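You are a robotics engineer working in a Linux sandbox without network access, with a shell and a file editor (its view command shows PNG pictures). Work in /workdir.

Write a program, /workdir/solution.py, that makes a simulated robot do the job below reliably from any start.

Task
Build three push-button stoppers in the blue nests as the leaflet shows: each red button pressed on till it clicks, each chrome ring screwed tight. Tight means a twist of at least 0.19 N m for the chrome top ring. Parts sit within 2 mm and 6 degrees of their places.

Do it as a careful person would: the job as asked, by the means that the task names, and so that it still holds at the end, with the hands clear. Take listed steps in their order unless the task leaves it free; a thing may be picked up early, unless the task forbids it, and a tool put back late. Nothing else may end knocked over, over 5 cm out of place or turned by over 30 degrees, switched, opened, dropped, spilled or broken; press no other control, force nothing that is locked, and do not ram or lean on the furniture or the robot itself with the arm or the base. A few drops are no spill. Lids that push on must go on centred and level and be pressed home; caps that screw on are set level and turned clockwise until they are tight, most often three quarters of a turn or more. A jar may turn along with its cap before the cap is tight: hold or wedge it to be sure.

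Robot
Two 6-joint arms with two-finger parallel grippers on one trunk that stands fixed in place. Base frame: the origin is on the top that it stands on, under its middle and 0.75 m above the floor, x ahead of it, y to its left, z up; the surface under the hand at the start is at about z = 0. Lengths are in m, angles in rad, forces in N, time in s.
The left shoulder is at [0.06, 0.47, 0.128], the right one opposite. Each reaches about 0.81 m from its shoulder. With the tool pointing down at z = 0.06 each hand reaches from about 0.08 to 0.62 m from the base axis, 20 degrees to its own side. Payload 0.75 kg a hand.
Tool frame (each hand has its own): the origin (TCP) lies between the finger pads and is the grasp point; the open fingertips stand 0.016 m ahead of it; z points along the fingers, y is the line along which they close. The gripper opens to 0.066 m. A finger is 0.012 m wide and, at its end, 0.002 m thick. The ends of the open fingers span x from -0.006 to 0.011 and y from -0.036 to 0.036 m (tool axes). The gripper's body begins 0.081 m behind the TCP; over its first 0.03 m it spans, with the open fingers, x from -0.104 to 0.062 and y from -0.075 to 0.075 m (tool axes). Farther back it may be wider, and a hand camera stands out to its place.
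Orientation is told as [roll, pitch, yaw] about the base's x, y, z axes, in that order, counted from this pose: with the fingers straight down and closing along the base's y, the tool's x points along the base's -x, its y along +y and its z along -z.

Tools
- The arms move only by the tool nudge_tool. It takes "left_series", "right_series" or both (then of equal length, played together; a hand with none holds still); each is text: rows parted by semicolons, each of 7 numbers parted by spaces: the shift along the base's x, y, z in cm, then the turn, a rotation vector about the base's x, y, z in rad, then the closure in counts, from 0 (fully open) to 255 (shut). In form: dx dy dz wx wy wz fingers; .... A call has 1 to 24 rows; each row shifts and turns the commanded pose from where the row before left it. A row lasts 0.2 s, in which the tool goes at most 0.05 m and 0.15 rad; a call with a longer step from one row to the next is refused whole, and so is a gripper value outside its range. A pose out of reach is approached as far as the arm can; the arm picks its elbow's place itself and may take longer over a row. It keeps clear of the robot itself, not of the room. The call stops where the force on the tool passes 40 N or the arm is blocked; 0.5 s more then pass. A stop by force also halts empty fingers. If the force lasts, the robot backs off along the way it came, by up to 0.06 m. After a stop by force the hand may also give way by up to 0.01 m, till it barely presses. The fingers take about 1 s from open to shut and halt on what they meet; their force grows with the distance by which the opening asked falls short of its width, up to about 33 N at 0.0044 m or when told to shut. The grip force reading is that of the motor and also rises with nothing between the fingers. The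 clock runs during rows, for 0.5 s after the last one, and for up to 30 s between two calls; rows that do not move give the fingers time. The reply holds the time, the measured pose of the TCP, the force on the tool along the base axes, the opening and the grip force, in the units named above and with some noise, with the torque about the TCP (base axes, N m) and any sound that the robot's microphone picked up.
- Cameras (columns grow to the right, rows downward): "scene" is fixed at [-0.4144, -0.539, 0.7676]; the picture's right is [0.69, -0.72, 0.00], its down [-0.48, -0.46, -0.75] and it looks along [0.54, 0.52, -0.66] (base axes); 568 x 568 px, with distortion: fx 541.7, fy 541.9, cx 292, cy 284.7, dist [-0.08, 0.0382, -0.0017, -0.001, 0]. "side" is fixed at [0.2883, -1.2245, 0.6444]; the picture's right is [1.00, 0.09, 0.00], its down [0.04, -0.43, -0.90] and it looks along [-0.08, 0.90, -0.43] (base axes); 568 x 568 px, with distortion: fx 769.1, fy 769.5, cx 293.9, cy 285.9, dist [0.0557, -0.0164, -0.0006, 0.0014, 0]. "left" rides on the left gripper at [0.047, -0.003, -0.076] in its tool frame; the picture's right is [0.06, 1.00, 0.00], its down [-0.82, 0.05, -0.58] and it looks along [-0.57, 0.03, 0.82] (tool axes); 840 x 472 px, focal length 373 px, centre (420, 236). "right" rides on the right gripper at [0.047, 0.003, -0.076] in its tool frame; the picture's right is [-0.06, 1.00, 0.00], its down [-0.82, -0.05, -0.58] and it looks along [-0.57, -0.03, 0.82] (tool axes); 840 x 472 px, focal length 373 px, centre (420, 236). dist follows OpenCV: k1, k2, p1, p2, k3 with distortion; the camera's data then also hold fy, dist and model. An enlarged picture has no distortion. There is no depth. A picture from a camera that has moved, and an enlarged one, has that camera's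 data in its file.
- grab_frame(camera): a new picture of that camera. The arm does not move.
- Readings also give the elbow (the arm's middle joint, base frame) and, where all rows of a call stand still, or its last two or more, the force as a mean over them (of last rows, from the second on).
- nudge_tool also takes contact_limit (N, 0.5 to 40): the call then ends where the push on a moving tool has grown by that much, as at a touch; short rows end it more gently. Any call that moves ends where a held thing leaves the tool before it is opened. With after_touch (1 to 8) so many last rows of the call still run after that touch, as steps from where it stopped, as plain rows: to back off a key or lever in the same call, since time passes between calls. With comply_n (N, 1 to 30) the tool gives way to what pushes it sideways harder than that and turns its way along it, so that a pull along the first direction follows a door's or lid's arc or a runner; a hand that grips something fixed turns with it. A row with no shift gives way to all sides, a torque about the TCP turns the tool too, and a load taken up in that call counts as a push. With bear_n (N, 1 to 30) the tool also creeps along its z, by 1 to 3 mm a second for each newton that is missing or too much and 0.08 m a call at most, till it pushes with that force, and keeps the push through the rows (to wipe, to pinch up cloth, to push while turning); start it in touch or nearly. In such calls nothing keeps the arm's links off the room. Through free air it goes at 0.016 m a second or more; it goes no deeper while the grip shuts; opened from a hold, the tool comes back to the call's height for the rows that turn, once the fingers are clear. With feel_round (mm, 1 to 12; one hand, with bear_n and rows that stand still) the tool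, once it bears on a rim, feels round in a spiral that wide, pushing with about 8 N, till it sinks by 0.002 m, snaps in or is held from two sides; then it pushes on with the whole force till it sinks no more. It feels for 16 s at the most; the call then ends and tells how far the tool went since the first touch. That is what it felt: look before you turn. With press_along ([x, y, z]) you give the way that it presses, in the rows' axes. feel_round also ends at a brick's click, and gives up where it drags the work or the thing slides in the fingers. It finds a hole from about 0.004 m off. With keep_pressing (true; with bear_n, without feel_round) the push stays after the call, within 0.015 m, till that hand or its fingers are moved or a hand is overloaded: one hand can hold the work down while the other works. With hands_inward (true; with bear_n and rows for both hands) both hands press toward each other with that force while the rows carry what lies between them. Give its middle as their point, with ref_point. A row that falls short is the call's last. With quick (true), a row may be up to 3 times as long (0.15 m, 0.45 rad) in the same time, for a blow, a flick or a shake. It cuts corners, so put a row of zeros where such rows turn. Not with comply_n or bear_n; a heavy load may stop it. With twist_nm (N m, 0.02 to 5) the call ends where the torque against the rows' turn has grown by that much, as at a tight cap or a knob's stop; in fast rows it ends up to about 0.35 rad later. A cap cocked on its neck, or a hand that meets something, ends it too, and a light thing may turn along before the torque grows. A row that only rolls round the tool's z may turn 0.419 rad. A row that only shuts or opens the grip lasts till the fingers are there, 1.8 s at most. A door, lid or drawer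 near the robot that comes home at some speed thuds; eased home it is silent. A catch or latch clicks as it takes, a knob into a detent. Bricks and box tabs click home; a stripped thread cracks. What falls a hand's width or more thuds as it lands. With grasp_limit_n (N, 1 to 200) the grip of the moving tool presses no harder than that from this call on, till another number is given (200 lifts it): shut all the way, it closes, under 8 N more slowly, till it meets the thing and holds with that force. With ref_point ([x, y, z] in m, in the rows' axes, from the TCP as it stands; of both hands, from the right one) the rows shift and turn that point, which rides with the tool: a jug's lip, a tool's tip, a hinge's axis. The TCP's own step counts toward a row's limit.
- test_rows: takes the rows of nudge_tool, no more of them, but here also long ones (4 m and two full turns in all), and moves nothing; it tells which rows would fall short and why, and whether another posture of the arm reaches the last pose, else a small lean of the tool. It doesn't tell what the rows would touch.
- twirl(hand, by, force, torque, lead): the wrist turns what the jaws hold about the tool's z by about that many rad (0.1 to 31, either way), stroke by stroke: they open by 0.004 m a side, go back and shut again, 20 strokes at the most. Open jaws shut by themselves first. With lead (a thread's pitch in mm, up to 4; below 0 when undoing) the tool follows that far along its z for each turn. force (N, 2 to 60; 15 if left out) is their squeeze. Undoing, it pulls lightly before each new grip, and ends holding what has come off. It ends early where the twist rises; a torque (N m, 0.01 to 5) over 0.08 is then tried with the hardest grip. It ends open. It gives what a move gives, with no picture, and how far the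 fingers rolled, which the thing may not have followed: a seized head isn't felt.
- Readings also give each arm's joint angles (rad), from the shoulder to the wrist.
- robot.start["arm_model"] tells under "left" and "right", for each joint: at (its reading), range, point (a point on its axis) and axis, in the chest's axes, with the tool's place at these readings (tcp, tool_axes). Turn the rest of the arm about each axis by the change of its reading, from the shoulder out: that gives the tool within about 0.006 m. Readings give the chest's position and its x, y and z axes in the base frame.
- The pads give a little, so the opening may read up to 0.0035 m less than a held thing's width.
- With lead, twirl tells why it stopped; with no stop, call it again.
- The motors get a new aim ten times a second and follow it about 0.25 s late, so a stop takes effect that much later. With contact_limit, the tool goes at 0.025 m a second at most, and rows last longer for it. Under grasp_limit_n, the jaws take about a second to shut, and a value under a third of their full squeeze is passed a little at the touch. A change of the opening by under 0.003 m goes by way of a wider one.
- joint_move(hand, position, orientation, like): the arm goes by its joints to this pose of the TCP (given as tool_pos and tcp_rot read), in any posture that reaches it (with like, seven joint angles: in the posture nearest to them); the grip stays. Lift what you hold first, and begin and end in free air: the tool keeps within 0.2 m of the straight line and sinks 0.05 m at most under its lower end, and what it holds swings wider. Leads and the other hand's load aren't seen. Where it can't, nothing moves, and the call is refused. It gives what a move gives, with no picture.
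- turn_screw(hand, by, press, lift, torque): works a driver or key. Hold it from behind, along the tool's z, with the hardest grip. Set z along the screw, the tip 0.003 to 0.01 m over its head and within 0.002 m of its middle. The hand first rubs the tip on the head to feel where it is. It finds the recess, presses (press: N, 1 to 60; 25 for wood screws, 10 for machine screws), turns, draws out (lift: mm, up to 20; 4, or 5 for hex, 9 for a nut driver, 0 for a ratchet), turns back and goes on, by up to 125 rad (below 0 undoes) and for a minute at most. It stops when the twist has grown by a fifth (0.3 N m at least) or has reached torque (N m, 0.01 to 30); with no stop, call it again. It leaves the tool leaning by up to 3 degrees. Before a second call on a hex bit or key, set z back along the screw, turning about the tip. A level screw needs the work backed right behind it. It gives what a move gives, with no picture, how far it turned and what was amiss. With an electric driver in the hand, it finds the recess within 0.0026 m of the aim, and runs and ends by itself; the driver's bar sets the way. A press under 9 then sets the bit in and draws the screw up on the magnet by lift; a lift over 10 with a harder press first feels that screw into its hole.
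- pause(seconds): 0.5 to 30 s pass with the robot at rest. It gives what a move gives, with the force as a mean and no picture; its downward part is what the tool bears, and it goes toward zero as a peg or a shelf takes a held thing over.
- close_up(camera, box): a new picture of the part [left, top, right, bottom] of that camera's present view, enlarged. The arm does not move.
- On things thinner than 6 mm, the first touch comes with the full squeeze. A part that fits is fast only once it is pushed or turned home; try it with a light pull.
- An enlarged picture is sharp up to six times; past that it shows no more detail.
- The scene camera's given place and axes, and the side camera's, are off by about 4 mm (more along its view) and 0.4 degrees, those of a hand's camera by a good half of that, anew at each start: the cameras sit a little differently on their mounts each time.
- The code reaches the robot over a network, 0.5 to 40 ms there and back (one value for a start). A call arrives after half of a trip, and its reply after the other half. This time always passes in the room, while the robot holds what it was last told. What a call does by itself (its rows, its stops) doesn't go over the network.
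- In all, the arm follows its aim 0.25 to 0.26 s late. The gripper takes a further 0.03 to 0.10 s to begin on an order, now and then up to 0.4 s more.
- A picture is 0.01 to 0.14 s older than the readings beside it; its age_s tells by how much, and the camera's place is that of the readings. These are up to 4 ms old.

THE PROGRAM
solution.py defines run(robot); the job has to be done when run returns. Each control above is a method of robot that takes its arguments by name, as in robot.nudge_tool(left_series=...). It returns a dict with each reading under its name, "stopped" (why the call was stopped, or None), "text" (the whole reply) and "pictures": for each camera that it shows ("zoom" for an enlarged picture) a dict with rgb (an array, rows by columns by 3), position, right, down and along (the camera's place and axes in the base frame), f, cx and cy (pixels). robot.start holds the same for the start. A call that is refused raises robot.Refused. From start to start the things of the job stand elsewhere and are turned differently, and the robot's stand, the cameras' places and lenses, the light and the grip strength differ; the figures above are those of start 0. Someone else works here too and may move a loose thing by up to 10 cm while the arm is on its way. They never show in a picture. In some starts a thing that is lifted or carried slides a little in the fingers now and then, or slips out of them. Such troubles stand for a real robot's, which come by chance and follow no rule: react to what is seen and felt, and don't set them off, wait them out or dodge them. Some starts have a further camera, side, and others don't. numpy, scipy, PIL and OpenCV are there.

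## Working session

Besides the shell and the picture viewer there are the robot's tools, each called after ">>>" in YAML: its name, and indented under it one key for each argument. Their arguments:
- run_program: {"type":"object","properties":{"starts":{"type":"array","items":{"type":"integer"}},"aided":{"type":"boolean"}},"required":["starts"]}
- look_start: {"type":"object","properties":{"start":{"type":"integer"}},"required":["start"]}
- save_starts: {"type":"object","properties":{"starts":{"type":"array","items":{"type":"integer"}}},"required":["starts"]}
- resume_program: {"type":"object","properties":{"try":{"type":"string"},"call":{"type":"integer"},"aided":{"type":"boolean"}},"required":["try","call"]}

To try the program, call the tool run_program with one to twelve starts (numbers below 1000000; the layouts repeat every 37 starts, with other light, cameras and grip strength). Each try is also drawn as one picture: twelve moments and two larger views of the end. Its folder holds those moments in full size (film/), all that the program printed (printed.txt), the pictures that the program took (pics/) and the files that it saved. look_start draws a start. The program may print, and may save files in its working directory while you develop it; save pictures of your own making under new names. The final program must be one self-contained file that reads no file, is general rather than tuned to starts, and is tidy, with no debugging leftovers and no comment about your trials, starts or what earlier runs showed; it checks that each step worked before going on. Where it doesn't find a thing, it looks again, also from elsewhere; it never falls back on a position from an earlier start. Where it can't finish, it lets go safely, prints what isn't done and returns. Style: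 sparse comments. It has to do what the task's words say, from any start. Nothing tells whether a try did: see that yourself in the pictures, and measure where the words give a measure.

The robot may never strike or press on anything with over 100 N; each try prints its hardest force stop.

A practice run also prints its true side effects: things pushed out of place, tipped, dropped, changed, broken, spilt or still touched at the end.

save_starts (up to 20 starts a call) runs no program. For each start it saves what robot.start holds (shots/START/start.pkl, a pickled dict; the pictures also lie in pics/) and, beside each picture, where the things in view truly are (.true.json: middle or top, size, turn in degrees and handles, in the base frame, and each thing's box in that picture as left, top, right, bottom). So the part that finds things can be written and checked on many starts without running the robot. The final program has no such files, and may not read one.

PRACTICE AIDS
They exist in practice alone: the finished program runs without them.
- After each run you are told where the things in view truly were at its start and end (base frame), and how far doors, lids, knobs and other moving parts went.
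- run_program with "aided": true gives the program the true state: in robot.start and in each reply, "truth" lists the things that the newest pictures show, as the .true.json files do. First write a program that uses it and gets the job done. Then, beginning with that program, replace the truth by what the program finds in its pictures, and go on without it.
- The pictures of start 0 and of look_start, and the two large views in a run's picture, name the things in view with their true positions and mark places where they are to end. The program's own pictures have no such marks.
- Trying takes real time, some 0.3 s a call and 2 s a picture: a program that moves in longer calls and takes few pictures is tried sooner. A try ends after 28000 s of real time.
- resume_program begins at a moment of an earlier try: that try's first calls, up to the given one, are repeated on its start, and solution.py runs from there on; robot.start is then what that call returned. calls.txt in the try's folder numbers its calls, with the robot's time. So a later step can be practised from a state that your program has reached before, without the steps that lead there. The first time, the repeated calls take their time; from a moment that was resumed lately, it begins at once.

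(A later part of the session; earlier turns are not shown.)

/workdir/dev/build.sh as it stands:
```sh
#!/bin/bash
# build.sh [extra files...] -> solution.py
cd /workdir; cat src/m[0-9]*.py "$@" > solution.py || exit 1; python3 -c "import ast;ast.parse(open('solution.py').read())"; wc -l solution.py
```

View /workdir/v/m.png

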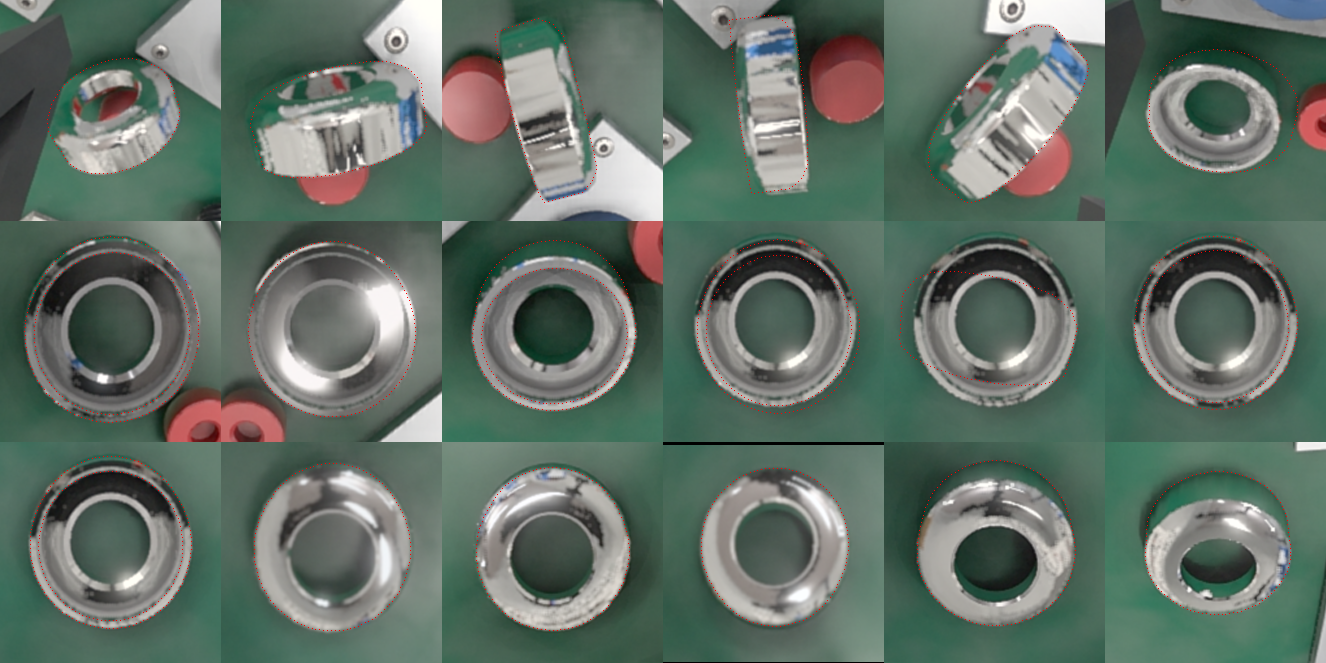

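```bash
cd /workdir; mkdir -p keep/src_ringflip; cp src/*.py keep/src_ringflip/; cp keep/src_022b/m*.py src/; diff -r keep/src_022b src; cat src/dev_fault.py src/dev_drop.py src/dev_log.py; cat src/m4_jig.py
```

```text
# ---- fault injection: two kinds are dropped once each, in the lift or on the way
PLAN = []
_pick = Handling.pick
def pick(self):
    if not PLAN:
        rng = np.random.default_rng(int(abs(self.arm.q).sum() * 1e7))
        PLAN.extend([rng, {KINDS[k]: rng.integers(3) for k in rng.choice(6, 2, replace=False, p=[.17, .14, .3, .17, .14, .08])}])
    DROP.clear(); rng, kinds = PLAN; self.doomed = False
    if self.kind in kinds:
        kinds[self.kind] -= 1
        if kinds[self.kind] < 0:
            del kinds[self.kind]; builtins.print('drop', self.kind.name, end=' ')
            if rng.uniform() < .5: DROP[self.arm.name] = int(rng.integers(6, 9))
            else: self.doomed = True
    try: return _pick(self)
    finally: self.doomed |= bool(DROP); DROP.clear()
Handling.pick = pick
_bring = Handling.bring
def bring(self, target, height):
    if self.doomed:
        self.doomed = False
        rows = np.linalg.norm(step_between(self.arm.pose, carry_pose(self.aim(target), self.kind, self.held))[:3]) / .036
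        DROP[self.arm.name] = int(PLAN[0].uniform(0, rows + 1))
    try: return _bring(self, target, height)
    finally: DROP.clear()
Handling.bring = bring


# ---- fault injection: opens the fingers after so many moving rows
DROP = {}
_send = Arm.send
def send(self, steps, **options):
    left = DROP.get(self.name)
    if left is None or self.closure != 255 or not any(abs(s).max() > 0 for s in steps): return _send(self, steps, **options)
    moving = sum(abs(s).max() > 0 for s in steps)
    if moving <= left:
        DROP[self.name] -= moving; return _send(self, steps, **options)
    del DROP[self.name]
    rows = self.text(steps[:left]) + ';' if left else ''
    self.set_opening(self.width + .007); rows += self.text(steps[left:left + 3]); self.closure = 255
    self.read(self.robot.nudge_tool(**{self.name + '_series': ';'.join(rows.split(';')[-24:])}))
    reply = dict(_send(self, [np.zeros(6)])); reply['stopped'] = 'injected slip'; note('injected', at=self.pose[:3, 3])
    return reply
Arm.send = send


# ---- dev harness
import pickle, traceback, builtins, time
LOG = []
SPY = []
class Spy:
    def __init__(s, r):
        s.r = r; s.start = r.start; s.Refused = r.Refused; s.rec('start', {}, r.start); s.n = 0; s.t = 0; SPY.append(s)
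    def rec(s, name, kw, r):
        d = {k: v for k, v in r.items() if k not in ('pictures', 'text')}
        if name != 'grab_frame' and name != 'start': d.pop('truth', None)
        LOG.append((name, kw, d)); s.t = r.get('time_s', getattr(s, 't', 0))
    def __getattr__(s, name):
        def call(**kw):
            r = getattr(s.r, name)(**kw); s.rec(name, kw, r); s.n += 1; return r
        return call
def note(tag, **kw): LOG.append(('note', tag, kw))
def print(*a, **k):
    note('print', text=' '.join(map(str, a))); builtins.print(f'[{SPY[0].n}]', *a, **k)
_look = Arm.look
def look(self):
    v = _look(self); v.n = self.robot.n; note('view', n=v.n, h=self.name, q=v.q, w=v.opening, offset=self.offset.copy(), mount=self.mount.copy()); return v
Arm.look = look
_calibrate = Station.calibrate
def calibrate(self):
    _calibrate(self); note('cal', jig=self.jig, arms={a.name: (a.offset, a.mount, a.base) for a in self.arms}, leaflet=self.leaflet, wb={a.name: a.white_balance for a in self.arms})
Station.calibrate = calibrate
def traced(cls, name, before=None, after=None):
    f = getattr(cls, name)
    def g(self, *a, **k):
        b = before(self, *a, **k) if before else None
        if b is not None: note(name, **b)
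        r = f(self, *a, **k)
        if after: note(name + '>', **after(self, r, *a, **k))
        return r
    setattr(cls, name, g)
def state(job): return dict(fitted=list(job.fitted), stems=job.stems.copy(), loose=[(p.kind.name, p.pose, p.quality, p.lug_seen) for p in job.station.loose],
                            arms={a.name: (a.slack.copy(), a.closure) for a in job.station.arms})
traced(Job, 'fit', lambda j, part, index: dict(kind=part.kind.name, at=part.middle, index=index, quality=part.quality, state=state(j)))
traced(Job, 'tighten', lambda j, index: dict(index=index, state=state(j)), lambda j, r, index: dict(ok=r))
traced(Job, 'screw', None, lambda j, r, index: dict(angle=r[0], tight=r[1], twists=np.array([l[2][h + '_ft_torque'][2] * 1e-3 for l in LOG[-9:] if l[0] == 'nudge_tool' and 'bear_n' in l[1] for h in SHOULDER if h + '_series' in l[1]])))
traced(Job, 'inspect', None, lambda j, r, view, kind, index: dict(kind=kind.name, index=index, ok=r, stem=j.stems[index].copy()))
traced(Job, 'recover', lambda j, h: dict(kind=h.kind.name))
def _s(j, kind, count, enough=0): return dict(kind=kind.name, count=count) if len(j.station.stock(kind)) < count else None
traced(Job, 'search', _s)
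def tilt(p): return float(np.degrees(np.arccos(np.clip(p.pose[2, 2], -1, 1))))
traced(Job, 'examine', lambda j, p, e=0: dict(kind=p.kind.name, at=p.middle, tilt=tilt(p), quality=p.quality), lambda j, r, p, e=0: dict(at=r.middle, tilt=tilt(r), quality=r.quality) if r else {})
traced(Handling, 'pick', lambda h: dict(kind=h.kind.name, arm=h.arm.name, yaw=h.way.yaw, lean=h.way.lean, put_yaw=h.way.put_yaw, cost=h.way.cost, grip=h.way.grip, target=h.way.target[:3, 3]))
_sight = Handling.sight
def sight(h):
    ok = False
    try: r = _sight(h); ok = True; return r
    finally: note('sight>', ok=ok, pose=h.part.pose, kind=h.kind.name)
Handling.sight = sight
_check = Handling.check_hold
def check_hold(h):
    before = h.held; r = _check(h); note('hold', kind=h.kind.name, before=before, held=h.held, slid=r, d=step_between(before, h.held)); return r
Handling.check_hold = check_hold
_lower = lower
def lower(arm, pose, point, *a, **k):
    r = _lower(arm, pose, point, *a, **k); note('descend>', short=r, z=carry(arm.pose, point)[2], miss=carry(arm.pose, point) - carry(pose, point)); return r
_line_up = line_up
def line_up(arm, pose, point):
    _line_up(arm, pose, point); note('line_up>', miss=carry(arm.pose, point) - carry(pose, point), tilt=step_between(pose, arm.pose)[3:])
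traced(Handling, 'press', None, lambda h, r, *a: dict(ok=r, z=carry(h.arm.pose, h.foot)[2]))
traced(Handling, 'let_go', lambda h: dict(kind=h.kind.name))
_run = run
def run(robot):
    try: _run(Spy(robot))
    except Exception: builtins.print(traceback.format_exc()[-700:])
    finally: pickle.dump(LOG, open('log.pkl', 'wb')); builtins.print('end', SPY[0].n, SPY[0].t)
_part_at = Station.part_at
def part_at(self, view, kind, point, seen):
    r = _part_at(self, view, kind, point, seen); note('part_at', at=r.middle, tilt=tilt(r), quality=float(r.quality), seen=len(seen)); return r
Station.part_at = part_at


# ---------------------------------------------------------------- the jig, and calibration on it

NEST_PITCH = 85
NEST_TOP = .033
NEST = lathe((26, 9.5), (26, 32.3), (25, 33.3))


def jig_outline(view, pose):
    blue, mat, steel = (view.colours[name] for name in ('blue', 'mat', 'steel'))
    for y in (-NEST_PITCH, 0, NEST_PITCH):
        yield *silhouette(view, pose, NEST + [0, y * MM, 0]), blue, steel + mat
        floor, mouth = lathe((17, 9.5), y=y), lathe((17, 31.3), y=y)
        for near, far in ((floor, mouth), (mouth, floor)):
            points, normals = silhouette(view, pose, near)
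            shown = covered(view, pose, points, far) > 2
            yield points[shown], -normals[shown], blue, view.colours['grey']
    points, normals = silhouette(view, pose, block((-58, 42), (-135, 135), (0, 8.8)), 6)
    top = points[:, 2] > .007
    yield points[top], normals[top], steel, mat


def fingertip_outline(view, pose):
    for side in (-1, 1):
        corners = (np.array([[8.3, 0, 16], [-1, 0, 16], [-6.5, 0, -8.3]]) * MM + [0, view.opening / 2, 0]) * [1, side, 1]
        for a, b in zip(corners, corners[1:]):
            along = np.diff(view.project(carry(pose, [a, b])), axis=0)[0]
            normal = along[::-1] * [-side, side] / np.linalg.norm(along)
            points = np.linspace(a, b, 16)[1:-1]
            yield points, np.tile(normal, (len(points), 1)), view.colours['black'], 1 - view.colours['black']


def plate_colour(view, jig):
    points = carry(jig, [[x, y, .01] for x in (-.02, .02, .033) for y in (-.125, -.0425, .0425, .125)])
    uv = view.project(points)[None]
    colours = sample(view.image, uv)[0] / view.white_balance
    return colours[(sample(view.clear, uv)[0] > .9) & (colours.max(1) < 235) & (colours.min(1) > 50)]


def find_jig(view):
    """Best place for three blue rings in a row."""
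    cell, height = .003, NEST_TOP - .006
    xs, ys = np.meshgrid(np.arange(0, .6, cell), np.arange(-.4, .4, cell), indexing='ij')
    top = sample(view.colours['blue'], view.project(np.dstack([xs, ys, np.full_like(xs, height)])))
    u, v = np.mgrid[-45:46, -45:46] * cell
    best = 0, None
    for yaw in np.radians(np.arange(-60, 61, 4)):
        for pitch in np.array([.9, 1, 1.1]) * NEST_PITCH * MM:
            radius = np.min([np.hypot(u + k * pitch * np.sin(yaw), v - k * pitch * np.cos(yaw)) for k in (-1, 0, 1)], 0)
            rings = (radius < .029) & (radius > .012)
            score = cv2.filter2D(top, -1, (rings - 1. * ((radius > .036) & (radius < .046))) / rings.sum())
            if score.max() > best[0]:
                best = score.max(), shift(xs.flat[score.argmax()], ys.flat[score.argmax()]) @ turn(z=yaw)
    return best[1] if best[0] > .35 else None


def align_jig(view, guess):
    """Swings the expected jig about the camera until its nests cover the blue in the picture."""
    template = np.zeros_like(view.clear)
    for y in (-NEST_PITCH, 0, NEST_PITCH):
        nest = np.ones_like(template)
        view.blank(nest, carry(guess, NEST + [0, y * MM, 0]))
        template += 1 - nest
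    template = (template - cv2.blur(template, (41, 41))) * view.clear
    score = cv2.matchTemplate(cv2.copyMakeBorder(view.colours['blue'], 50, 50, 50, 50, 0), template, cv2.TM_CCORR)
    down, right = np.array(np.unravel_index(score.argmax(), score.shape)) - 50
    return view.pose @ turn(-down / view.focal, right / view.focal) @ inverse(view.pose) @ guess


class Calibration:
    """Joint offsets and camera mounts of both arms, and the jig's place, from views of the jig."""
    ARM_SPREAD = np.array([12, 12, 12, 50, 50, 50, 3, 3, 3, 6, 6, 6, 3, 3, 2]) * 1e-3
    LOOSENESS = np.diag(np.array([.4, .4, .4, 1.5, 1.5, 1.5]) ** 2) * 1e-6

    def __init__(self, arms, jig):
        self.arms, self.jig = arms, jig
        self.values = np.r_[np.zeros(15 * len(arms)), jig[:2, 3], heading(jig[:, 0])]
        self.spread = np.r_[np.tile(self.ARM_SPREAD, len(arms)), .2, .2, .3]
        self.expected = self.values.copy()
        self.sightings = []
        self.fingertips, self.greys = ({arm: [] for arm in arms} for _ in range(2))

    def add(self, view, guess):
        fit = fit_outline(view, jig_outline, guess, [.03] * 3 + [.12] * 3, (16, 12, 8, 5, 3, 2, 2))
        if fit.edges < 90 or fit.support < .45:
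            return False
        axes = np.kron(np.eye(2), fit.pose[:3, :3])
        doubt = np.linalg.inv(axes.T @ fit.information @ axes + np.eye(6) * 100) * 4 + self.LOOSENESS
        self.sightings.append((view.arm, view.q, inverse(view.pose) @ fit.pose, np.linalg.inv(np.linalg.cholesky(doubt))))
        tips = fit_outline(view, fingertip_outline, view.tool, [.004] * 3 + [1e-5] * 3, (26, 14, 8, 4, 2, 2), clear=np.ones_like(view.clear))
        if tips.support > .65:
            self.fingertips[view.arm].append((inverse(view.pose) @ tips.pose)[:3, 3])
        self.greys[view.arm] += list(plate_colour(view, fit.pose))
        if len(self.greys[view.arm]) > 15:
            view.arm.white_balance = np.median([grey.mean() / grey for grey in self.greys[view.arm]], axis=0)
        self.solve()
        view.update()
        return True

    def residuals(self, values):
        x, y, yaw = values[-3:]
        jig, out = shift(x, y) @ turn(z=yaw), []
        own = dict(zip(self.arms, values[:-3].reshape(-1, 15)))
        for arm, q, seen, weight in self.sightings:
            camera = shift(*own[arm][12:]) @ forward(arm.name, q + own[arm][:6]) @ stepped(arm.stated_mount, own[arm][6:12])
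            out.append(weight @ step_between(np.eye(4), inverse(jig) @ camera @ seen))
        for arm, seen in self.fingertips.items():
            if seen:
                out.append(carry(stepped(arm.stated_mount, own[arm][6:12]), np.median(seen, axis=0)) / .0004)
        return np.concatenate(out + [(values - self.expected) / self.spread])

    def solve(self):
        self.values = least_squares(self.residuals, self.values, x_scale=self.spread, loss='soft_l1', f_scale=2).x
        x, y, yaw = self.values[-3:]
        self.jig = shift(x, y) @ turn(z=yaw)
        for arm, own in zip(self.arms, self.values[:-3].reshape(-1, 15)):
            arm.offset, arm.mount, arm.base = own[:6], stepped(arm.stated_mount, own[6:12]), own[12:]
```

```bash
cd /workdir; dev/build.sh src/dev_log.py src/dev_drop.py src/dev_fault.py; df -h . | tail -1; ls runs | tail -3; du -sh runs
```

```text
1954 solution.py
/dev/vda        252G  8.4G   73G  11% /
022_start91
022_start92
022_start93
6.9G	runs
```

>>> run_program:
  starts: [111,112,113,114,115,116,117,118,119,120,121,122]
  aided: true

```text
start 111: the program ran to its end; ended at 1891 s after 1197 calls; force stops 0; side effects: none; picture: runs/023_start111/film.png
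truly, at the start (base frame, m): white stopper valve middle [0.085, -0.021, 0.031], turned 144.0 degrees; orange valve gasket middle [0.265, 0.32, 0.036], turned -90.0 degrees; black stopper body middle [0.286, 0.462, 0.021], turned -46.0 degrees; small steel spring middle [0.499, -0.355, 0.011], turned -7.0 degrees; white stopper valve middle [0.082, 0.137, 0.031], turned 79.0 degrees; orange valve gasket middle [0.265, 0.25, 0.036], turned -90.0 degrees; black stopper body middle [-0.014, 0.164, 0.021], turned -70.0 degrees; small steel spring middle [0.338, -0.008, 0.011], turned 24.0 degrees; white stopper valve middle [0.389, 0.219, 0.031], turned -71.0 degrees; orange valve gasket middle [0.265, 0.18, 0.036], turned -90.0 degrees; black stopper body middle [0.302, 0.086, 0.021], turned -132.0 degrees; small steel spring middle [0.065, -0.075, 0.011], turned -24.0 degrees; red push button middle [0.089, -0.14, 0.008], turned 68.0 degrees; chrome top ring middle [0.34, -0.066, 0.01], turned 171.0 degrees; red push button middle [0.157, -0.226, 0.008], turned -167.0 degrees; chrome top ring middle [0.428, -0.355, 0.01], turned 9.0 degrees
truly, at the end (base frame, m): white stopper valve middle [0.225, -0.116, 0.041], turned -23.0 degrees; orange valve gasket middle [0.226, 0.055, 0.016], turned -66.0 degrees; black stopper body middle [0.222, 0.055, 0.039], turned -90.0 degrees; orange valve gasket middle [0.225, -0.031, 0.016], turned -25.0 degrees; black stopper body middle [0.221, -0.031, 0.039], turned -93.0 degrees; small steel spring middle [0.226, 0.055, 0.051], turned 103.0 degrees; white stopper valve middle [0.225, 0.055, 0.041], turned 167.0 degrees; orange valve gasket middle [0.225, -0.116, 0.016], turned 161.0 degrees; black stopper body middle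 [0.221, -0.116, 0.039], turned -93.0 degrees; small steel spring middle [0.225, -0.031, 0.051], turned -133.0 degrees; red push button middle [0.225, 0.055, 0.07], turned 52.0 degrees; chrome top ring middle [0.225, -0.031, 0.061], turned 7.0 degrees; red push button middle [0.225, -0.116, 0.07], turned 122.0 degrees; chrome top ring middle [0.225, -0.116, 0.061], turned -141.0 degrees; red push button middle [0.225, -0.031, 0.07], turned -102.0 degrees; chrome top ring middle [0.1, -0.333, 0.01], turned 6.0 degrees
drop gasket [200] a gasket does not lie as expected
drop button [530] the right arm was stopped on its way: injected slip
[1197] Not done: stopper 3 lacks its ring
end 1197 1891.3

start 112: the program ran to its end; ended at 3256 s after 1838 calls; force stops 0; side effects: none; picture: runs/023_start112/film.png
truly, at the start (base frame, m): white stopper valve middle [0.278, 0.446, 0.031], turned -67.0 degrees; orange valve gasket middle [0.315, 0.32, 0.036], turned -90.0 degrees; black stopper body middle [0.184, 0.261, 0.021], turned 69.0 degrees; small steel spring middle [0.311, -0.395, 0.017], turned -164.0 degrees; white stopper valve middle [0.091, 0.037, 0.031], turned 1.0 degrees; orange valve gasket middle [0.315, 0.25, 0.036], turned -90.0 degrees; black stopper body middle [0.407, 0.094, 0.021], turned -65.0 degrees; small steel spring middle [0.412, -0.019, 0.011], turned -179.0 degrees; white stopper valve middle [0.431, -0.085, 0.031], turned -116.0 degrees; orange valve gasket middle [0.315, 0.18, 0.036], turned -90.0 degrees; black stopper body middle [0.469, 0.309, 0.021], turned 134.0 degrees; small steel spring middle [0.12, -0.076, 0.011], turned 153.0 degrees; red push button middle [0.159, 0.047, 0.008], turned -164.0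 degrees; chrome top ring middle [0.381, -0.44, 0.01], turned -120.0 degrees; red push button middle [0.345, -0.07, 0.008], turned -34.0 degrees; chrome top ring middle [0.435, -0.303, 0.01], turned -118.0 degrees
truly, at the end (base frame, m): white stopper valve middle [0.275, 0.055, 0.041], turned 132.0 degrees; orange valve gasket middle [0.275, 0.054, 0.016], turned -142.0 degrees; black stopper body middle [0.272, -0.03, 0.039], turned -89.0 degrees; small steel spring middle [0.311, -0.395, 0.017], turned -164.0 degrees; white stopper valve middle [0.276, -0.03, 0.041], turned 149.0 degrees; orange valve gasket middle [0.275, -0.03, 0.016], turned -34.0 degrees; black stopper body middle [0.272, -0.116, 0.039], turned -93.0 degrees; white stopper valve middle [0.275, -0.115, 0.041], turned 16.0 degrees; orange valve gasket middle [0.275, -0.116, 0.016], turned -135.0 degrees; black stopper body middle [0.271, 0.055, 0.039], turned -90.0 degrees; small steel spring middle [0.275, -0.116, 0.051], turned 73.0 degrees; red push button middle [0.001, 0.059, 0.008], turned 60.0 degrees; chrome top ring middle [0.276, -0.116, 0.061], turned 93.0 degrees; red push button middle [0.275, -0.115, 0.07], turned 159.0 degrees; chrome top ring middle [0.276, -0.03, 0.061], turned 109.0 degrees; red push button middle [0.276, -0.03, 0.07], turned -161.0 degrees
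drop body [391] the right arm was stopped on its way: injected slip
[460] the left arm was stopped on its way: None
[841] a spring was not gripped well
[857] a spring was not gripped well
[873] a spring was not gripped well
[888] a spring was not gripped well
[1044] a spring was not gripped well
[1062] a spring was not gripped well
[1079] a spring was not gripped well
[1093] a spring was not gripped well
drop button [1151] the right arm was stopped on its way: injected slip
[1371] a spring was not gripped well
[1388] a spring was not gripped well
[1405] a spring was not gripped well
[1421] a spring was not gripped well
[1436] a spring was not gripped well
[1482] a spring was not gripped well
[1637] a spring was not gripped well
[1777] a spring was not gripped well
[1793] a spring was not gripped well
[1811] a spring was not gripped well
[1827] a spring was not gripped well
[1838] Not done: stopper 3 lacks its spring, button, ring
end 1838 3255.9

start 113: the program ran to its end; ended at 1158 s after 933 calls; force stops 0; side effects: none; picture: runs/023_start113/film.png
truly, at the start (base frame, m): white stopper valve middle [0.224, 0.453, 0.031], turned 172.0 degrees; orange valve gasket middle [0.365, 0.37, 0.036], turned -90.0 degrees; black stopper body middle [0.13, 0.1, 0.021], turned 37.0 degrees; small steel spring middle [0.46, 0.138, 0.011], turned 22.0 degrees; white stopper valve middle [0.442, 0.445, 0.031], turned 59.0 degrees; orange valve gasket middle [0.365, 0.3, 0.036], turned -90.0 degrees; black stopper body middle [0.235, 0.332, 0.021], turned -111.0 degrees; small steel spring middle [0.285, -0.159, 0.011], turned 170.0 degrees; white stopper valve middle [0.432, 0.086, 0.031], turned -170.0 degrees; orange valve gasket middle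 [0.365, 0.23, 0.036], turned -90.0 degrees; black stopper body middle [0.498, 0.356, 0.021], turned -15.0 degrees; small steel spring middle [0.254, -0.2, 0.011], turned 10.0 degrees; red push button middle [0.437, -0.139, 0.008], turned 141.0 degrees; chrome top ring middle [0.438, 0.022, 0.01], turned 84.0 degrees; red push button middle [0.362, -0.439, 0.008], turned 3.0 degrees; chrome top ring middle [0.11, -0.076, 0.01], turned 41.0 degrees
truly, at the end (base frame, m): white stopper valve middle [0.324, 0.105, 0.041], turned 171.0 degrees; black stopper body middle [0.321, -0.065, 0.039], turned -92.0 degrees; small steel spring middle [0.324, 0.104, 0.051], turned 85.0 degrees; white stopper valve middle [0.325, 0.02, 0.041], turned -122.0 degrees; orange valve gasket middle [0.324, 0.019, 0.016], turned 32.0 degrees; black stopper body middle [0.321, 0.019, 0.039], turned -93.0 degrees; small steel spring middle [0.325, 0.019, 0.051], turned 157.0 degrees; white stopper valve middle [0.325, -0.065, 0.041], turned 172.0 degrees; orange valve gasket middle [0.325, -0.066, 0.016], turned 150.0 degrees; black stopper body middle [0.321, 0.104, 0.039], turned -93.0 degrees; small steel spring middle [0.324, -0.065, 0.051], turned -33.0 degrees; red push button middle [0.324, 0.105, 0.07], turned -174.0 degrees; chrome top ring middle [0.325, 0.104, 0.061], turned -98.0 degrees; red push button middle [0.325, -0.065, 0.07], turned 1.0 degrees; chrome top ring middle [0.325, 0.019, 0.061], turned -105.0 degrees; red push button middle [0.325, 0.02, 0.07], turned 165.0 degrees
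drop gasket [216] the left arm was stopped on its way: injected slip
drop ring [730] the right arm was stopped on its way: injected slip
end 933 1158.2

start 114: the program ran to its end; ended at 1456 s after 1070 calls; force stops 0; side effects: none; picture: runs/023_start114/film.png
truly, at the start (base frame, m): white stopper valve middle [0.16, 0.3, 0.031], turned -87.0 degrees; orange valve gasket middle [0.315, 0.42, 0.036], turned -90.0 degrees; black stopper body middle [0.409, 0.468, 0.021], turned -169.0 degrees; small steel spring middle [0.435, 0.154, 0.011], turned -11.0 degrees; white stopper valve middle [0.236, 0.472, 0.031], turned -138.0 degrees; orange valve gasket middle [0.315, 0.35, 0.036], turned -90.0 degrees; black stopper body middle [0.414, 0.312, 0.021], turned 102.0 degrees; small steel spring middle [0.4, 0.138, 0.011], turned -1.0 degrees; white stopper valve middle [0.252, 0.3, 0.031], turned 68.0 degrees; orange valve gasket middle [0.315, 0.28, 0.036], turned -90.0 degrees; black stopper body middle [0.099, 0.215, 0.021], turned -126.0 degrees; small steel spring middle [0.358, -0.053, 0.011], turned 33.0 degrees; red push button middle [0.379, -0.144, 0.008], turned -175.0 degrees; chrome top ring middle [0.375, 0.071, 0.01], turned -29.0 degrees; red push button middle [0.19, -0.249, 0.008], turned 108.0 degrees; chrome top ring middle [0.401, -0.374, 0.01], turned 149.0 degrees
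truly, at the end (base frame, m): white stopper valve middle [0.275, -0.015, 0.041], turned 153.0 degrees; black stopper body middle [0.271, 0.069, 0.039], turned -93.0 degrees; small steel spring middle [0.275, 0.154, 0.051], turned 29.0 degrees; white stopper valve middle [0.275, 0.154, 0.041], turned -141.0 degrees; orange valve gasket middle [0.275, 0.07, 0.016], turned -143.0 degrees; black stopper body middle [0.272, -0.015, 0.039], turned -91.0 degrees; small steel spring middle [0.274, 0.069, 0.051], turned -32.0 degrees; white stopper valve middle [0.275, 0.07, 0.041], turned 111.0 degrees; orange valve gasket middle [0.276, -0.016, 0.016], turned 11.0 degrees; black stopper body middle [0.271, 0.154, 0.039], turned -93.0 degrees; small steel spring middle [0.276, -0.015, 0.051], turned 94.0 degrees; red push button middle [0.275, 0.07, 0.07], turned -146.0 degrees; chrome top ring middle [0.275, 0.154, 0.061], turned 151.0 degrees; red push button middle [0.275, -0.015, 0.07], turned 47.0 degrees; chrome top ring middle [0.276, -0.015, 0.061], turned 105.0 degrees; red push button middle [0.275, 0.154, 0.07], turned -44.0 degrees
drop body [360] the left arm was stopped on its way: injected slip
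drop button [690] the left arm was stopped on its way: injected slip
end 1070 1456.5

start 115: the program ran to its end; ended at 2308 s after 1402 calls; force stops 0; side effects: none; picture: runs/023_start115/film.png
truly, at the start (base frame, m): white stopper valve middle [0.428, 0.376, 0.031], turned -66.0 degrees; orange valve gasket middle [0.365, 0.42, 0.036], turned -90.0 degrees; black stopper body middle [0.44, 0.531, 0.021], turned -112.0 degrees; small steel spring middle [0.426, -0.375, 0.011], turned 6.0 degrees; white stopper valve middle [0.323, 0.545, 0.031], turned -35.0 degrees; orange valve gasket middle [0.365, 0.35, 0.036], turned -90.0 degrees; black stopper body middle [0.234, 0.25, 0.021], turned 97.0 degrees; small steel spring middle [0.193, -0.061, 0.011], turned 7.0 degrees; white stopper valve middle [0.43, 0.281, 0.031], turned -21.0 degrees; orange valve gasket middle [0.365, 0.28, 0.036], turned -90.0 degrees; black stopper body middle [0.19, 0.083, 0.021], turned -60.0 degrees; small steel spring middle [0.573, -0.215, 0.011], turned -69.0 degrees; red push button middle [0.47, -0.007, 0.008], turned -139.0 degrees; chrome top ring middle [0.208, -0.155, 0.01], turned -133.0 degrees; red push button middle [0.292, -0.142, 0.008], turned 131.0 degrees; chrome top ring middle [0.14, -0.343, 0.01], turned -87.0 degrees
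truly, at the end (base frame, m): white stopper valve middle [0.325, 0.154, 0.041], turned 93.0 degrees; orange valve gasket middle [0.325, 0.069, 0.016], turned -18.0 degrees; black stopper body middle [0.321, 0.154, 0.039], turned -93.0 degrees; small steel spring middle [0.325, 0.154, 0.051], turned 133.0 degrees; orange valve gasket middle [0.325, -0.016, 0.016], turned -3.0 degrees; black stopper body middle [0.321, 0.069, 0.039], turned -93.0 degrees; small steel spring middle [0.325, 0.069, 0.051], turned 77.0 degrees; white stopper valve middle [0.325, -0.016, 0.041], turned -50.0 degrees; orange valve gasket middle [0.325, 0.154, 0.016], turned -52.0 degrees; black stopper body middle [0.321, -0.016, 0.039], turned -93.0 degrees; red push button middle [0.325, 0.069, 0.07], turned -128.0 degrees; chrome top ring middle [0.325, 0.154, 0.061], turned -62.0 degrees; red push button middle [0.325, 0.154, 0.07], turned -171.0 degrees; chrome top ring middle [0.325, -0.016, 0.061], turned -165.0 degrees; red push button middle [0.325, -0.016, 0.07], turned -31.0 degrees; chrome top ring middle [0.325, 0.069, 0.061], turned 43.0 degrees
drop valve [109] the left arm was stopped on its way: injected slip
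[124] a valve is out of reach
[126] a valve is out of reach
[163] a valve is out of reach
[226] a valve is out of reach
[230] a valve is out of reach
[245] a valve was not gripped well
[263] a valve was not gripped well
[270] a valve is out of reach
[272] a valve is out of reach
[284] a valve was not gripped well
[378] a valve was not gripped well
[419] a valve was not gripped well
[552] a valve is out of reach
[564] a valve was not gripped well
[571] a valve is out of reach
[573] a valve is out of reach
[575] a valve is out of reach
drop spring [749] a spring slipped out of the fingers
[1300] a ring is not where it was
end 1402 2308.1

start 116: the program ran to its end; ended at 3527 s after 1672 calls; force stops 0; side effects: none; picture: runs/023_start116/film.png
truly, at the start (base frame, m): white stopper valve middle [0.451, 0.494, 0.031], turned 93.0 degrees; orange valve gasket middle [0.365, 0.37, 0.036], turned -90.0 degrees; black stopper body middle [0.385, 0.448, 0.021], turned 11.0 degrees; small steel spring middle [0.35, -0.396, 0.011], turned -33.0 degrees; white stopper valve middle [0.438, 0.058, 0.031], turned 174.0 degrees; orange valve gasket middle [0.365, 0.3, 0.036], turned -90.0 degrees; black stopper body middle [0.213, 0.289, 0.021], turned 166.0 degrees; small steel spring middle [0.539, -0.277, 0.011], turned -99.0 degrees; white stopper valve middle [0.47, 0.391, 0.031], turned 13.0 degrees; orange valve gasket middle [0.365, 0.23, 0.036], turned -90.0 degrees; black stopper body middle [0.436, -0.012, 0.021], turned -112.0 degrees; small steel spring middle [0.301, -0.209, 0.011], turned 8.0 degrees; red push button middle [0.185, -0.39, 0.008], turned -110.0 degrees; chrome top ring middle [0.441, -0.143, 0.01], turned -84.0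 degrees; red push button middle [0.615, -0.312, 0.008], turned -46.0 degrees; chrome top ring middle [0.236, -0.17, 0.01], turned -175.0 degrees
truly, at the end (base frame, m): white stopper valve middle [0.325, 0.02, 0.041], turned 29.0 degrees; orange valve gasket middle [0.325, 0.019, 0.016], turned -56.0 degrees; black stopper body middle [0.321, 0.019, 0.039], turned -93.0 degrees; white stopper valve middle [0.349, -0.032, 0.015], turned 84.0 degrees; orange valve gasket middle [0.388, 0.199, 0.007], turned 97.0 degrees; black stopper body middle [0.321, -0.066, 0.039], turned -92.0 degrees; orange valve gasket middle [0.325, -0.066, 0.016], turned 153.0 degrees; black stopper body middle [0.437, -0.012, 0.021], turned -112.0 degrees; small steel spring middle [0.301, -0.209, 0.011], turned 8.0 degrees; red push button middle [0.185, -0.39, 0.008], turned -110.0 degrees; chrome top ring middle [0.441, -0.143, 0.01], turned -84.0 degrees; red push button middle [0.325, -0.065, 0.07], turned -17.0 degrees; chrome top ring middle [0.325, 0.019, 0.061], turned 31.0 degrees; red push button middle [0.325, 0.02, 0.07], turned -127.0 degrees; chrome top ring middle [0.325, -0.066, 0.061], turned -171.0 degrees; box of buttons middle [0.645, 0.47, 0.035], turned -96.0 degrees
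drop valve [80] the left arm was stopped on its way: injected slip
[268] a valve is out of reach
[271] a valve is out of reach
[354] a valve is out of reach
[508] a valve is out of reach
[510] a valve is out of reach
[512] a valve is out of reach
drop gasket [565] the left arm was stopped on its way: injected slip
[991] a valve is out of reach
[1181] a valve was not gripped well
[1197] a valve was not gripped well
[1213] a valve was not gripped well
[1229] a valve was not gripped well
[1246] a valve was not gripped well
[1253] a valve is out of reach
[1265] a valve was not gripped well
[1440] a valve was not gripped well
[1456] a valve was not gripped well
[1525] a valve is out of reach
[1527] a valve is out of reach
[1529] a valve is out of reach
[1663] a valve is out of reach
[1665] a valve is out of reach
[1667] a valve is out of reach
[1672] Not done: stopper 3 lacks its valve, gasket, body, spring, button, ring
end 1672 3526.6

start 117: the program ran to its end; ended at 1267 s after 978 calls; force stops 0; side effects: none; picture: runs/023_start117/film.png
truly, at the start (base frame, m): white stopper valve middle [0.14, 0.139, 0.031], turned 161.0 degrees; orange valve gasket middle [0.315, 0.42, 0.036], turned -90.0 degrees; black stopper body middle [0.461, 0.511, 0.021], turned 136.0 degrees; small steel spring middle [0.108, -0.206, 0.011], turned 96.0 degrees; white stopper valve middle [0.2, 0.281, 0.031], turned 69.0 degrees; orange valve gasket middle [0.315, 0.35, 0.036], turned -90.0 degrees; black stopper body middle [0.223, 0.409, 0.021], turned -136.0 degrees; small steel spring middle [0.191, 0.024, 0.011], turned -34.0 degrees; white stopper valve middle [0.14, 0.077, 0.031], turned 55.0 degrees; orange valve gasket middle [0.315, 0.28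, 0.036], turned -90.0 degrees; black stopper body middle [0.384, 0.092, 0.021], turned -95.0 degrees; small steel spring middle [0.406, 0.0, 0.011], turned 81.0 degrees; red push button middle [0.331, -0.006, 0.008], turned 84.0 degrees; chrome top ring middle [0.497, -0.156, 0.01], turned 25.0 degrees; red push button middle [0.412, -0.404, 0.008], turned -37.0 degrees; chrome top ring middle [0.211, -0.394, 0.01], turned -75.0 degrees
truly, at the end (base frame, m): white stopper valve middle [0.275, 0.069, 0.041], turned -126.0 degrees; orange valve gasket middle [0.275, 0.155, 0.016], turned -66.0 degrees; black stopper body middle [0.271, 0.155, 0.039], turned -92.0 degrees; small steel spring middle [0.276, -0.016, 0.051], turned 14.0 degrees; white stopper valve middle [0.275, 0.155, 0.041], turned -77.0 degrees; orange valve gasket middle [0.275, 0.07, 0.016], turned -46.0 degrees; black stopper body middle [0.271, 0.069, 0.039], turned -93.0 degrees; small steel spring middle [0.275, 0.155, 0.051], turned -39.0 degrees; white stopper valve middle [0.275, -0.016, 0.041], turned 85.0 degrees; orange valve gasket middle [0.275, -0.016, 0.016], turned -36.0 degrees; black stopper body middle [0.271, -0.016, 0.039], turned -92.0 degrees; small steel spring middle [0.275, 0.07, 0.051], turned 136.0 degrees; red push button middle [0.275, 0.155, 0.07], turned -110.0 degrees; chrome top ring middle [0.275, 0.069, 0.061], turned -123.0 degrees; red push button middle [0.275, -0.016, 0.07], turned -39.0 degrees; chrome top ring middle [0.275, -0.016, 0.061], turned 43.0 degrees
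drop valve [139] the left arm was stopped on its way: injected slip
[425] a body does not lie as expected
[442] a body slipped out of the fingers
drop button [627] a button slipped out of the fingers
end 978 1267.3

start 118: the program ran to its end; ended at 1767 s after 1170 calls; force stops 0; side effects: none; picture: runs/023_start118/film.png
truly, at the start (base frame, m): white stopper valve middle [0.21, 0.22, 0.031], turned 138.0 degrees; orange valve gasket middle [0.365, 0.37, 0.036], turned -90.0 degrees; black stopper body middle [0.444, 0.436, 0.021], turned 18.0 degrees; small steel spring middle [0.284, -0.266, 0.011], turned -127.0 degrees; white stopper valve middle [0.101, 0.263, 0.031], turned 95.0 degrees; orange valve gasket middle [0.365, 0.3, 0.036], turned -90.0 degrees; black stopper body middle [0.426, 0.049, 0.021], turned -11.0 degrees; small steel spring middle [0.246, -0.264, 0.011], turned -3.0 degrees; white stopper valve middle [0.474, 0.314, 0.031], turned 78.0 degrees; orange valve gasket middle [0.365, 0.23, 0.036], turned -90.0 degrees; black stopper body middle [0.2, 0.447, 0.021], turned 3.0 degrees; small steel spring middle [0.478, -0.02, 0.011], turned 160.0 degrees; red push button middle [0.446, -0.198, 0.008], turned 95.0 degrees; chrome top ring middle [0.1, -0.03, 0.01], turned 14.0 degrees; red push button middle [0.423, -0.065, 0.008], turned 136.0 degrees; chrome top ring middle [0.397, -0.46, 0.01], turned -44.0 degrees
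truly, at the end (base frame, m): white stopper valve middle [0.325, -0.066, 0.041], turned 92.0 degrees; orange valve gasket middle [0.324, 0.104, 0.016], turned -41.0 degrees; black stopper body middle [0.322, 0.019, 0.039], turned -92.0 degrees; small steel spring middle [0.325, -0.065, 0.051], turned -120.0 degrees; white stopper valve middle [0.325, 0.019, 0.041], turned -28.0 degrees; orange valve gasket middle [0.325, -0.065, 0.016], turned 89.0 degrees; black stopper body middle [0.322, -0.065, 0.039], turned -92.0 degrees; small steel spring middle [0.325, 0.019, 0.051], turned 44.0 degrees; orange valve gasket middle [0.325, 0.019, 0.016], turned -43.0 degrees; black stopper body middle [0.321, 0.104, 0.039], turned -93.0 degrees; small steel spring middle [0.325, 0.104, 0.051], turned 179.0 degrees; red push button middle [0.325, 0.019, 0.07], turned 124.0 degrees; chrome top ring middle [0.325, 0.104, 0.061], turned -168.0 degrees; red push button middle [0.324, 0.105, 0.07], turned 91.0 degrees; chrome top ring middle [0.326, -0.065, 0.061], turned 165.0 degrees; red push button middle [0.325, -0.065, 0.07], turned -121.0 degrees
drop gasket [226] the left arm was stopped on its way: injected slip
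drop body [424] a body slipped out of the fingers
[513] a body cannot be taken that way
[519] a body cannot be taken that way
[532] a body was not gripped well
end 1170 1767.2

start 119: the program ran to its end; ended at 1211 s after 939 calls; force stops 0; side effects: none; picture: runs/023_start119/film.png
truly, at the start (base frame, m): white stopper valve middle [0.031, 0.261, 0.031], turned 147.0 degrees; orange valve gasket middle [0.265, 0.42, 0.036], turned -90.0 degrees; black stopper body middle [0.364, 0.518, 0.021], turned -55.0 degrees; small steel spring middle [0.302, 0.037, 0.011], turned 114.0 degrees; white stopper valve middle [0.17, 0.387, 0.031], turned -76.0 degrees; orange valve gasket middle [0.265, 0.35, 0.036], turned -90.0 degrees; black stopper body middle [0.127, 0.246, 0.021], turned -135.0 degrees; small steel spring middle [0.248, -0.175, 0.017], turned 33.0 degrees; white stopper valve middle [0.386, 0.38, 0.031], turned -177.0 degrees; orange valve gasket middle [0.265, 0.28, 0.036], turned -90.0 degrees; black stopper body middle [0.222, 0.539, 0.021], turned 38.0 degrees; small steel spring middle [0.015, -0.118, 0.011], turned -24.0 degrees; red push button middle [0.102, -0.081, 0.008], turned -154.0 degrees; chrome top ring middle [0.158, -0.275, 0.01], turned 129.0 degrees; red push button middle [0.186, -0.123, 0.008], turned 29.0 degrees; chrome top ring middle [0.335, 0.103, 0.01], turned 106.0 degrees
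truly, at the end (base frame, m): white stopper valve middle [0.225, -0.016, 0.041], turned 72.0 degrees; orange valve gasket middle [0.225, 0.154, 0.016], turned 164.0 degrees; black stopper body middle [0.221, 0.069, 0.039], turned -93.0 degrees; small steel spring middle [0.225, 0.154, 0.051], turned 132.0 degrees; white stopper valve middle [0.225, 0.154, 0.041], turned -34.0 degrees; orange valve gasket middle [0.225, 0.07, 0.016], turned -119.0 degrees; black stopper body middle [0.222, -0.015, 0.039], turned -92.0 degrees; small steel spring middle [0.226, -0.015, 0.051], turned -26.0 degrees; white stopper valve middle [0.225, 0.07, 0.041], turned 1.0 degrees; orange valve gasket middle [0.225, -0.016, 0.016], turned -40.0 degrees; black stopper body middle [0.221, 0.154, 0.039], turned -93.0 degrees; small steel spring middle [0.225, 0.069, 0.051], turned -15.0 degrees; red push button middle [0.225, 0.154, 0.07], turned -81.0 degrees; chrome top ring middle [0.226, -0.016, 0.061], turned 38.0 degrees; red push button middle [0.225, 0.07, 0.07], turned -76.0 degrees; chrome top ring middle [0.225, 0.154, 0.061], turned -91.0 degrees
drop gasket [216] the left arm was stopped on its way: injected slip
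drop button [563] the right arm was stopped on its way: injected slip
end 939 1210.9

start 120: the program ran to its end; ended at 1359 s after 1014 calls; force stops 0; side effects: none; picture: runs/023_start120/film.png
truly, at the start (base frame, m): white stopper valve middle [0.361, 0.479, 0.031], turned 8.0 degrees; orange valve gasket middle [0.365, 0.37, 0.036], turned -90.0 degrees; black stopper body middle [0.269, 0.34, 0.021], turned 95.0 degrees; small steel spring middle [0.48, -0.364, 0.011], turned -37.0 degrees; white stopper valve middle [0.251, 0.192, 0.031], turned 146.0 degrees; orange valve gasket middle [0.365, 0.3, 0.036], turned -90.0 degrees; black stopper body middle [0.258, 0.258, 0.021], turned 86.0 degrees; small steel spring middle [0.457, -0.237, 0.011], turned 38.0 degrees; white stopper valve middle [0.445, 0.528, 0.031], turned -101.0 degrees; orange valve gasket middle [0.365, 0.23, 0.036], turned -90.0 degrees; black stopper body middle [0.434, 0.124, 0.021], turned 164.0 degrees; small steel spring middle [0.197, -0.048, 0.011], turned 90.0 degrees; red push button middle [0.179, -0.134, 0.008], turned 138.0 degrees; chrome top ring middle [0.414, -0.118, 0.01], turned 78.0 degrees; red push button middle [0.27, -0.24, 0.008], turned -23.0 degrees; chrome top ring middle [0.58, -0.245, 0.01], turned -156.0 degrees
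truly, at the end (base frame, m): white stopper valve middle [0.325, 0.02, 0.041], turned -174.0 degrees; orange valve gasket middle [0.325, 0.105, 0.016], turned -67.0 degrees; black stopper body middle [0.321, 0.104, 0.039], turned -93.0 degrees; small steel spring middle [0.325, -0.066, 0.051], turned -48.0 degrees; white stopper valve middle [0.325, -0.065, 0.041], turned 23.0 degrees; orange valve gasket middle [0.324, 0.019, 0.016], turned -35.0 degrees; black stopper body middle [0.321, 0.019, 0.039], turned -93.0 degrees; orange valve gasket middle [0.325, -0.066, 0.016], turned -11.0 degrees; black stopper body middle [0.321, -0.066, 0.039], turned -93.0 degrees; small steel spring middle [0.325, 0.104, 0.051], turned 164.0 degrees; red push button middle [0.325, 0.105, 0.07], turned -101.0 degrees; chrome top ring middle [0.325, 0.104, 0.061], turned -133.0 degrees; red push button middle [0.325, 0.02, 0.07], turned -10.0 degrees; chrome top ring middle [0.325, 0.019, 0.061], turned 56.0 degrees; red push button middle [0.325, -0.065, 0.07], turned 71.0 degrees; chrome top ring middle [0.325, -0.066, 0.061], turned 141.0 degrees
drop body [326] a body slipped out of the fingers
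[380] a body slipped out of the fingers
drop button [683] the left arm was stopped on its way: injected slip
end 1014 1359.5

start 121: the program ran to its end; ended at 1699 s after 1339 calls; force stops 0; side effects: none; picture: runs/023_start121/film.png
truly, at the start (base frame, m): white stopper valve middle [0.276, 0.338, 0.031], turned 65.0 degrees; orange valve gasket middle [0.365, 0.37, 0.036], turned -90.0 degrees; black stopper body middle [0.506, 0.341, 0.021], turned -24.0 degrees; small steel spring middle [0.57, -0.375, 0.011], turned 115.0 degrees; white stopper valve middle [0.238, 0.431, 0.031], turned 41.0 degrees; orange valve gasket middle [0.365, 0.3, 0.036], turned -90.0 degrees; black stopper body middle [0.205, 0.266, 0.021], turned 111.0 degrees; small steel spring middle [0.297, -0.31, 0.011], turned 93.0 degrees; white stopper valve middle [0.462, 0.26, 0.031], turned 127.0 degrees; orange valve gasket middle [0.365, 0.23, 0.036], turned -90.0 degrees; black stopper body middle [0.439, 0.161, 0.021], turned -31.0 degrees; small steel spring middle [0.385, -0.27, 0.017], turned -175.0 degrees; red push button middle [0.439, -0.357, 0.008], turned 118.0 degrees; chrome top ring middle [0.151, -0.224, 0.01], turned 111.0 degrees; red push button middle [0.234, -0.14, 0.008], turned -81.0 degrees; chrome top ring middle [0.542, -0.26, 0.01], turned 160.0 degrees
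truly, at the end (base frame, m): white stopper valve middle [0.325, 0.02, 0.041], turned -87.0 degrees; orange valve gasket middle [0.326, 0.104, 0.012], turned -66.0 degrees; black stopper body middle [0.321, 0.105, 0.037], turned -90.0 degrees; small steel spring middle [0.324, 0.107, 0.049], turned 173.0 degrees; white stopper valve middle [0.387, 0.02, 0.01], turned 3.0 degrees; orange valve gasket middle [0.325, 0.019, 0.016], turned -41.0 degrees; black stopper body middle [0.321, 0.019, 0.039], turned -93.0 degrees; small steel spring middle [0.325, -0.065, 0.051], turned 75.0 degrees; orange valve gasket middle [0.325, -0.065, 0.016], turned -132.0 degrees; black stopper body middle [0.321, -0.066, 0.039], turned -93.0 degrees; small steel spring middle [0.325, 0.019, 0.051], turned -137.0 degrees; red push button middle [0.325, -0.066, 0.07], turned 116.0 degrees; chrome top ring middle [0.151, -0.224, 0.01], turned 111.0 degrees; red push button middle [0.165, 0.079, 0.008], turned -152.0 degrees; chrome top ring middle [0.325, 0.019, 0.061], turned -46.0 degrees; red push button middle [0.325, 0.02, 0.07], turned -23.0 degrees
drop valve [197] the left arm was stopped on its way: injected slip
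drop spring [462] a spring slipped out of the fingers
[839] a button does not go in
[989] a button does not go in
[1135] a button does not go in
[1339] Not done: stopper 3 lacks its button, ring
end 1339 1699.1

start 122: the program ran to its end; ended at 1250 s after 959 calls; force stops 0; side effects: none; picture: runs/023_start122/film.png
truly, at the start (base frame, m): white stopper valve middle [0.137, 0.111, 0.031], turned 28.0 degrees; orange valve gasket middle [0.315, 0.32, 0.036], turned -90.0 degrees; black stopper body middle [0.487, 0.265, 0.021], turned 83.0 degrees; small steel spring middle [0.398, -0.314, 0.011], turned 65.0 degrees; white stopper valve middle [0.364, -0.02, 0.031], turned -53.0 degrees; orange valve gasket middle [0.315, 0.25, 0.036], turned -90.0 degrees; black stopper body middle [0.171, 0.298, 0.021], turned -65.0 degrees; small steel spring middle [0.452, -0.474, 0.011], turned -104.0 degrees; white stopper valve middle [0.287, 0.397, 0.031], turned -81.0 degrees; orange valve gasket middle [0.315, 0.18, 0.036], turned -90.0 degrees; black stopper body middle [0.393, 0.151, 0.021], turned -122.0 degrees; small steel spring middle [0.348, -0.152, 0.011], turned 43.0 degrees; red push button middle [0.41, -0.268, 0.008], turned 114.0 degrees; chrome top ring middle [0.194, -0.4, 0.01], turned -16.0 degrees; red push button middle [0.119, 0.009, 0.008], turned 26.0 degrees; chrome top ring middle [0.137, -0.241, 0.01], turned 68.0 degrees
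truly, at the end (base frame, m): white stopper valve middle [0.275, -0.031, 0.041], turned 29.0 degrees; orange valve gasket middle [0.275, 0.054, 0.016], turned -75.0 degrees; black stopper body middle [0.271, -0.031, 0.039], turned -93.0 degrees; small steel spring middle [0.275, -0.031, 0.051], turned -15.0 degrees; white stopper valve middle [0.275, -0.116, 0.041], turned 65.0 degrees; orange valve gasket middle [0.275, -0.031, 0.016], turned 128.0 degrees; black stopper body middle [0.271, 0.054, 0.039], turned -93.0 degrees; small steel spring middle [0.275, -0.116, 0.051], turned -108.0 degrees; white stopper valve middle [0.275, 0.054, 0.041], turned -83.0 degrees; orange valve gasket middle [0.275, -0.116, 0.016], turned -153.0 degrees; black stopper body middle [0.271, -0.116, 0.039], turned -93.0 degrees; small steel spring middle [0.275, 0.054, 0.051], turned -158.0 degrees; red push button middle [0.275, -0.116, 0.07], turned 81.0 degrees; chrome top ring middle [0.275, -0.116, 0.061], turned -163.0 degrees; red push button middle [0.275, 0.054, 0.07], turned 160.0 degrees; chrome top ring middle [0.275, 0.054, 0.061], turned -51.0 degrees
drop spring [503] a spring slipped out of the fingers
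[654] the fingers met something beside a ring
drop ring [765] the right arm was stopped on its way: injected slip
end 959 1249.7
```

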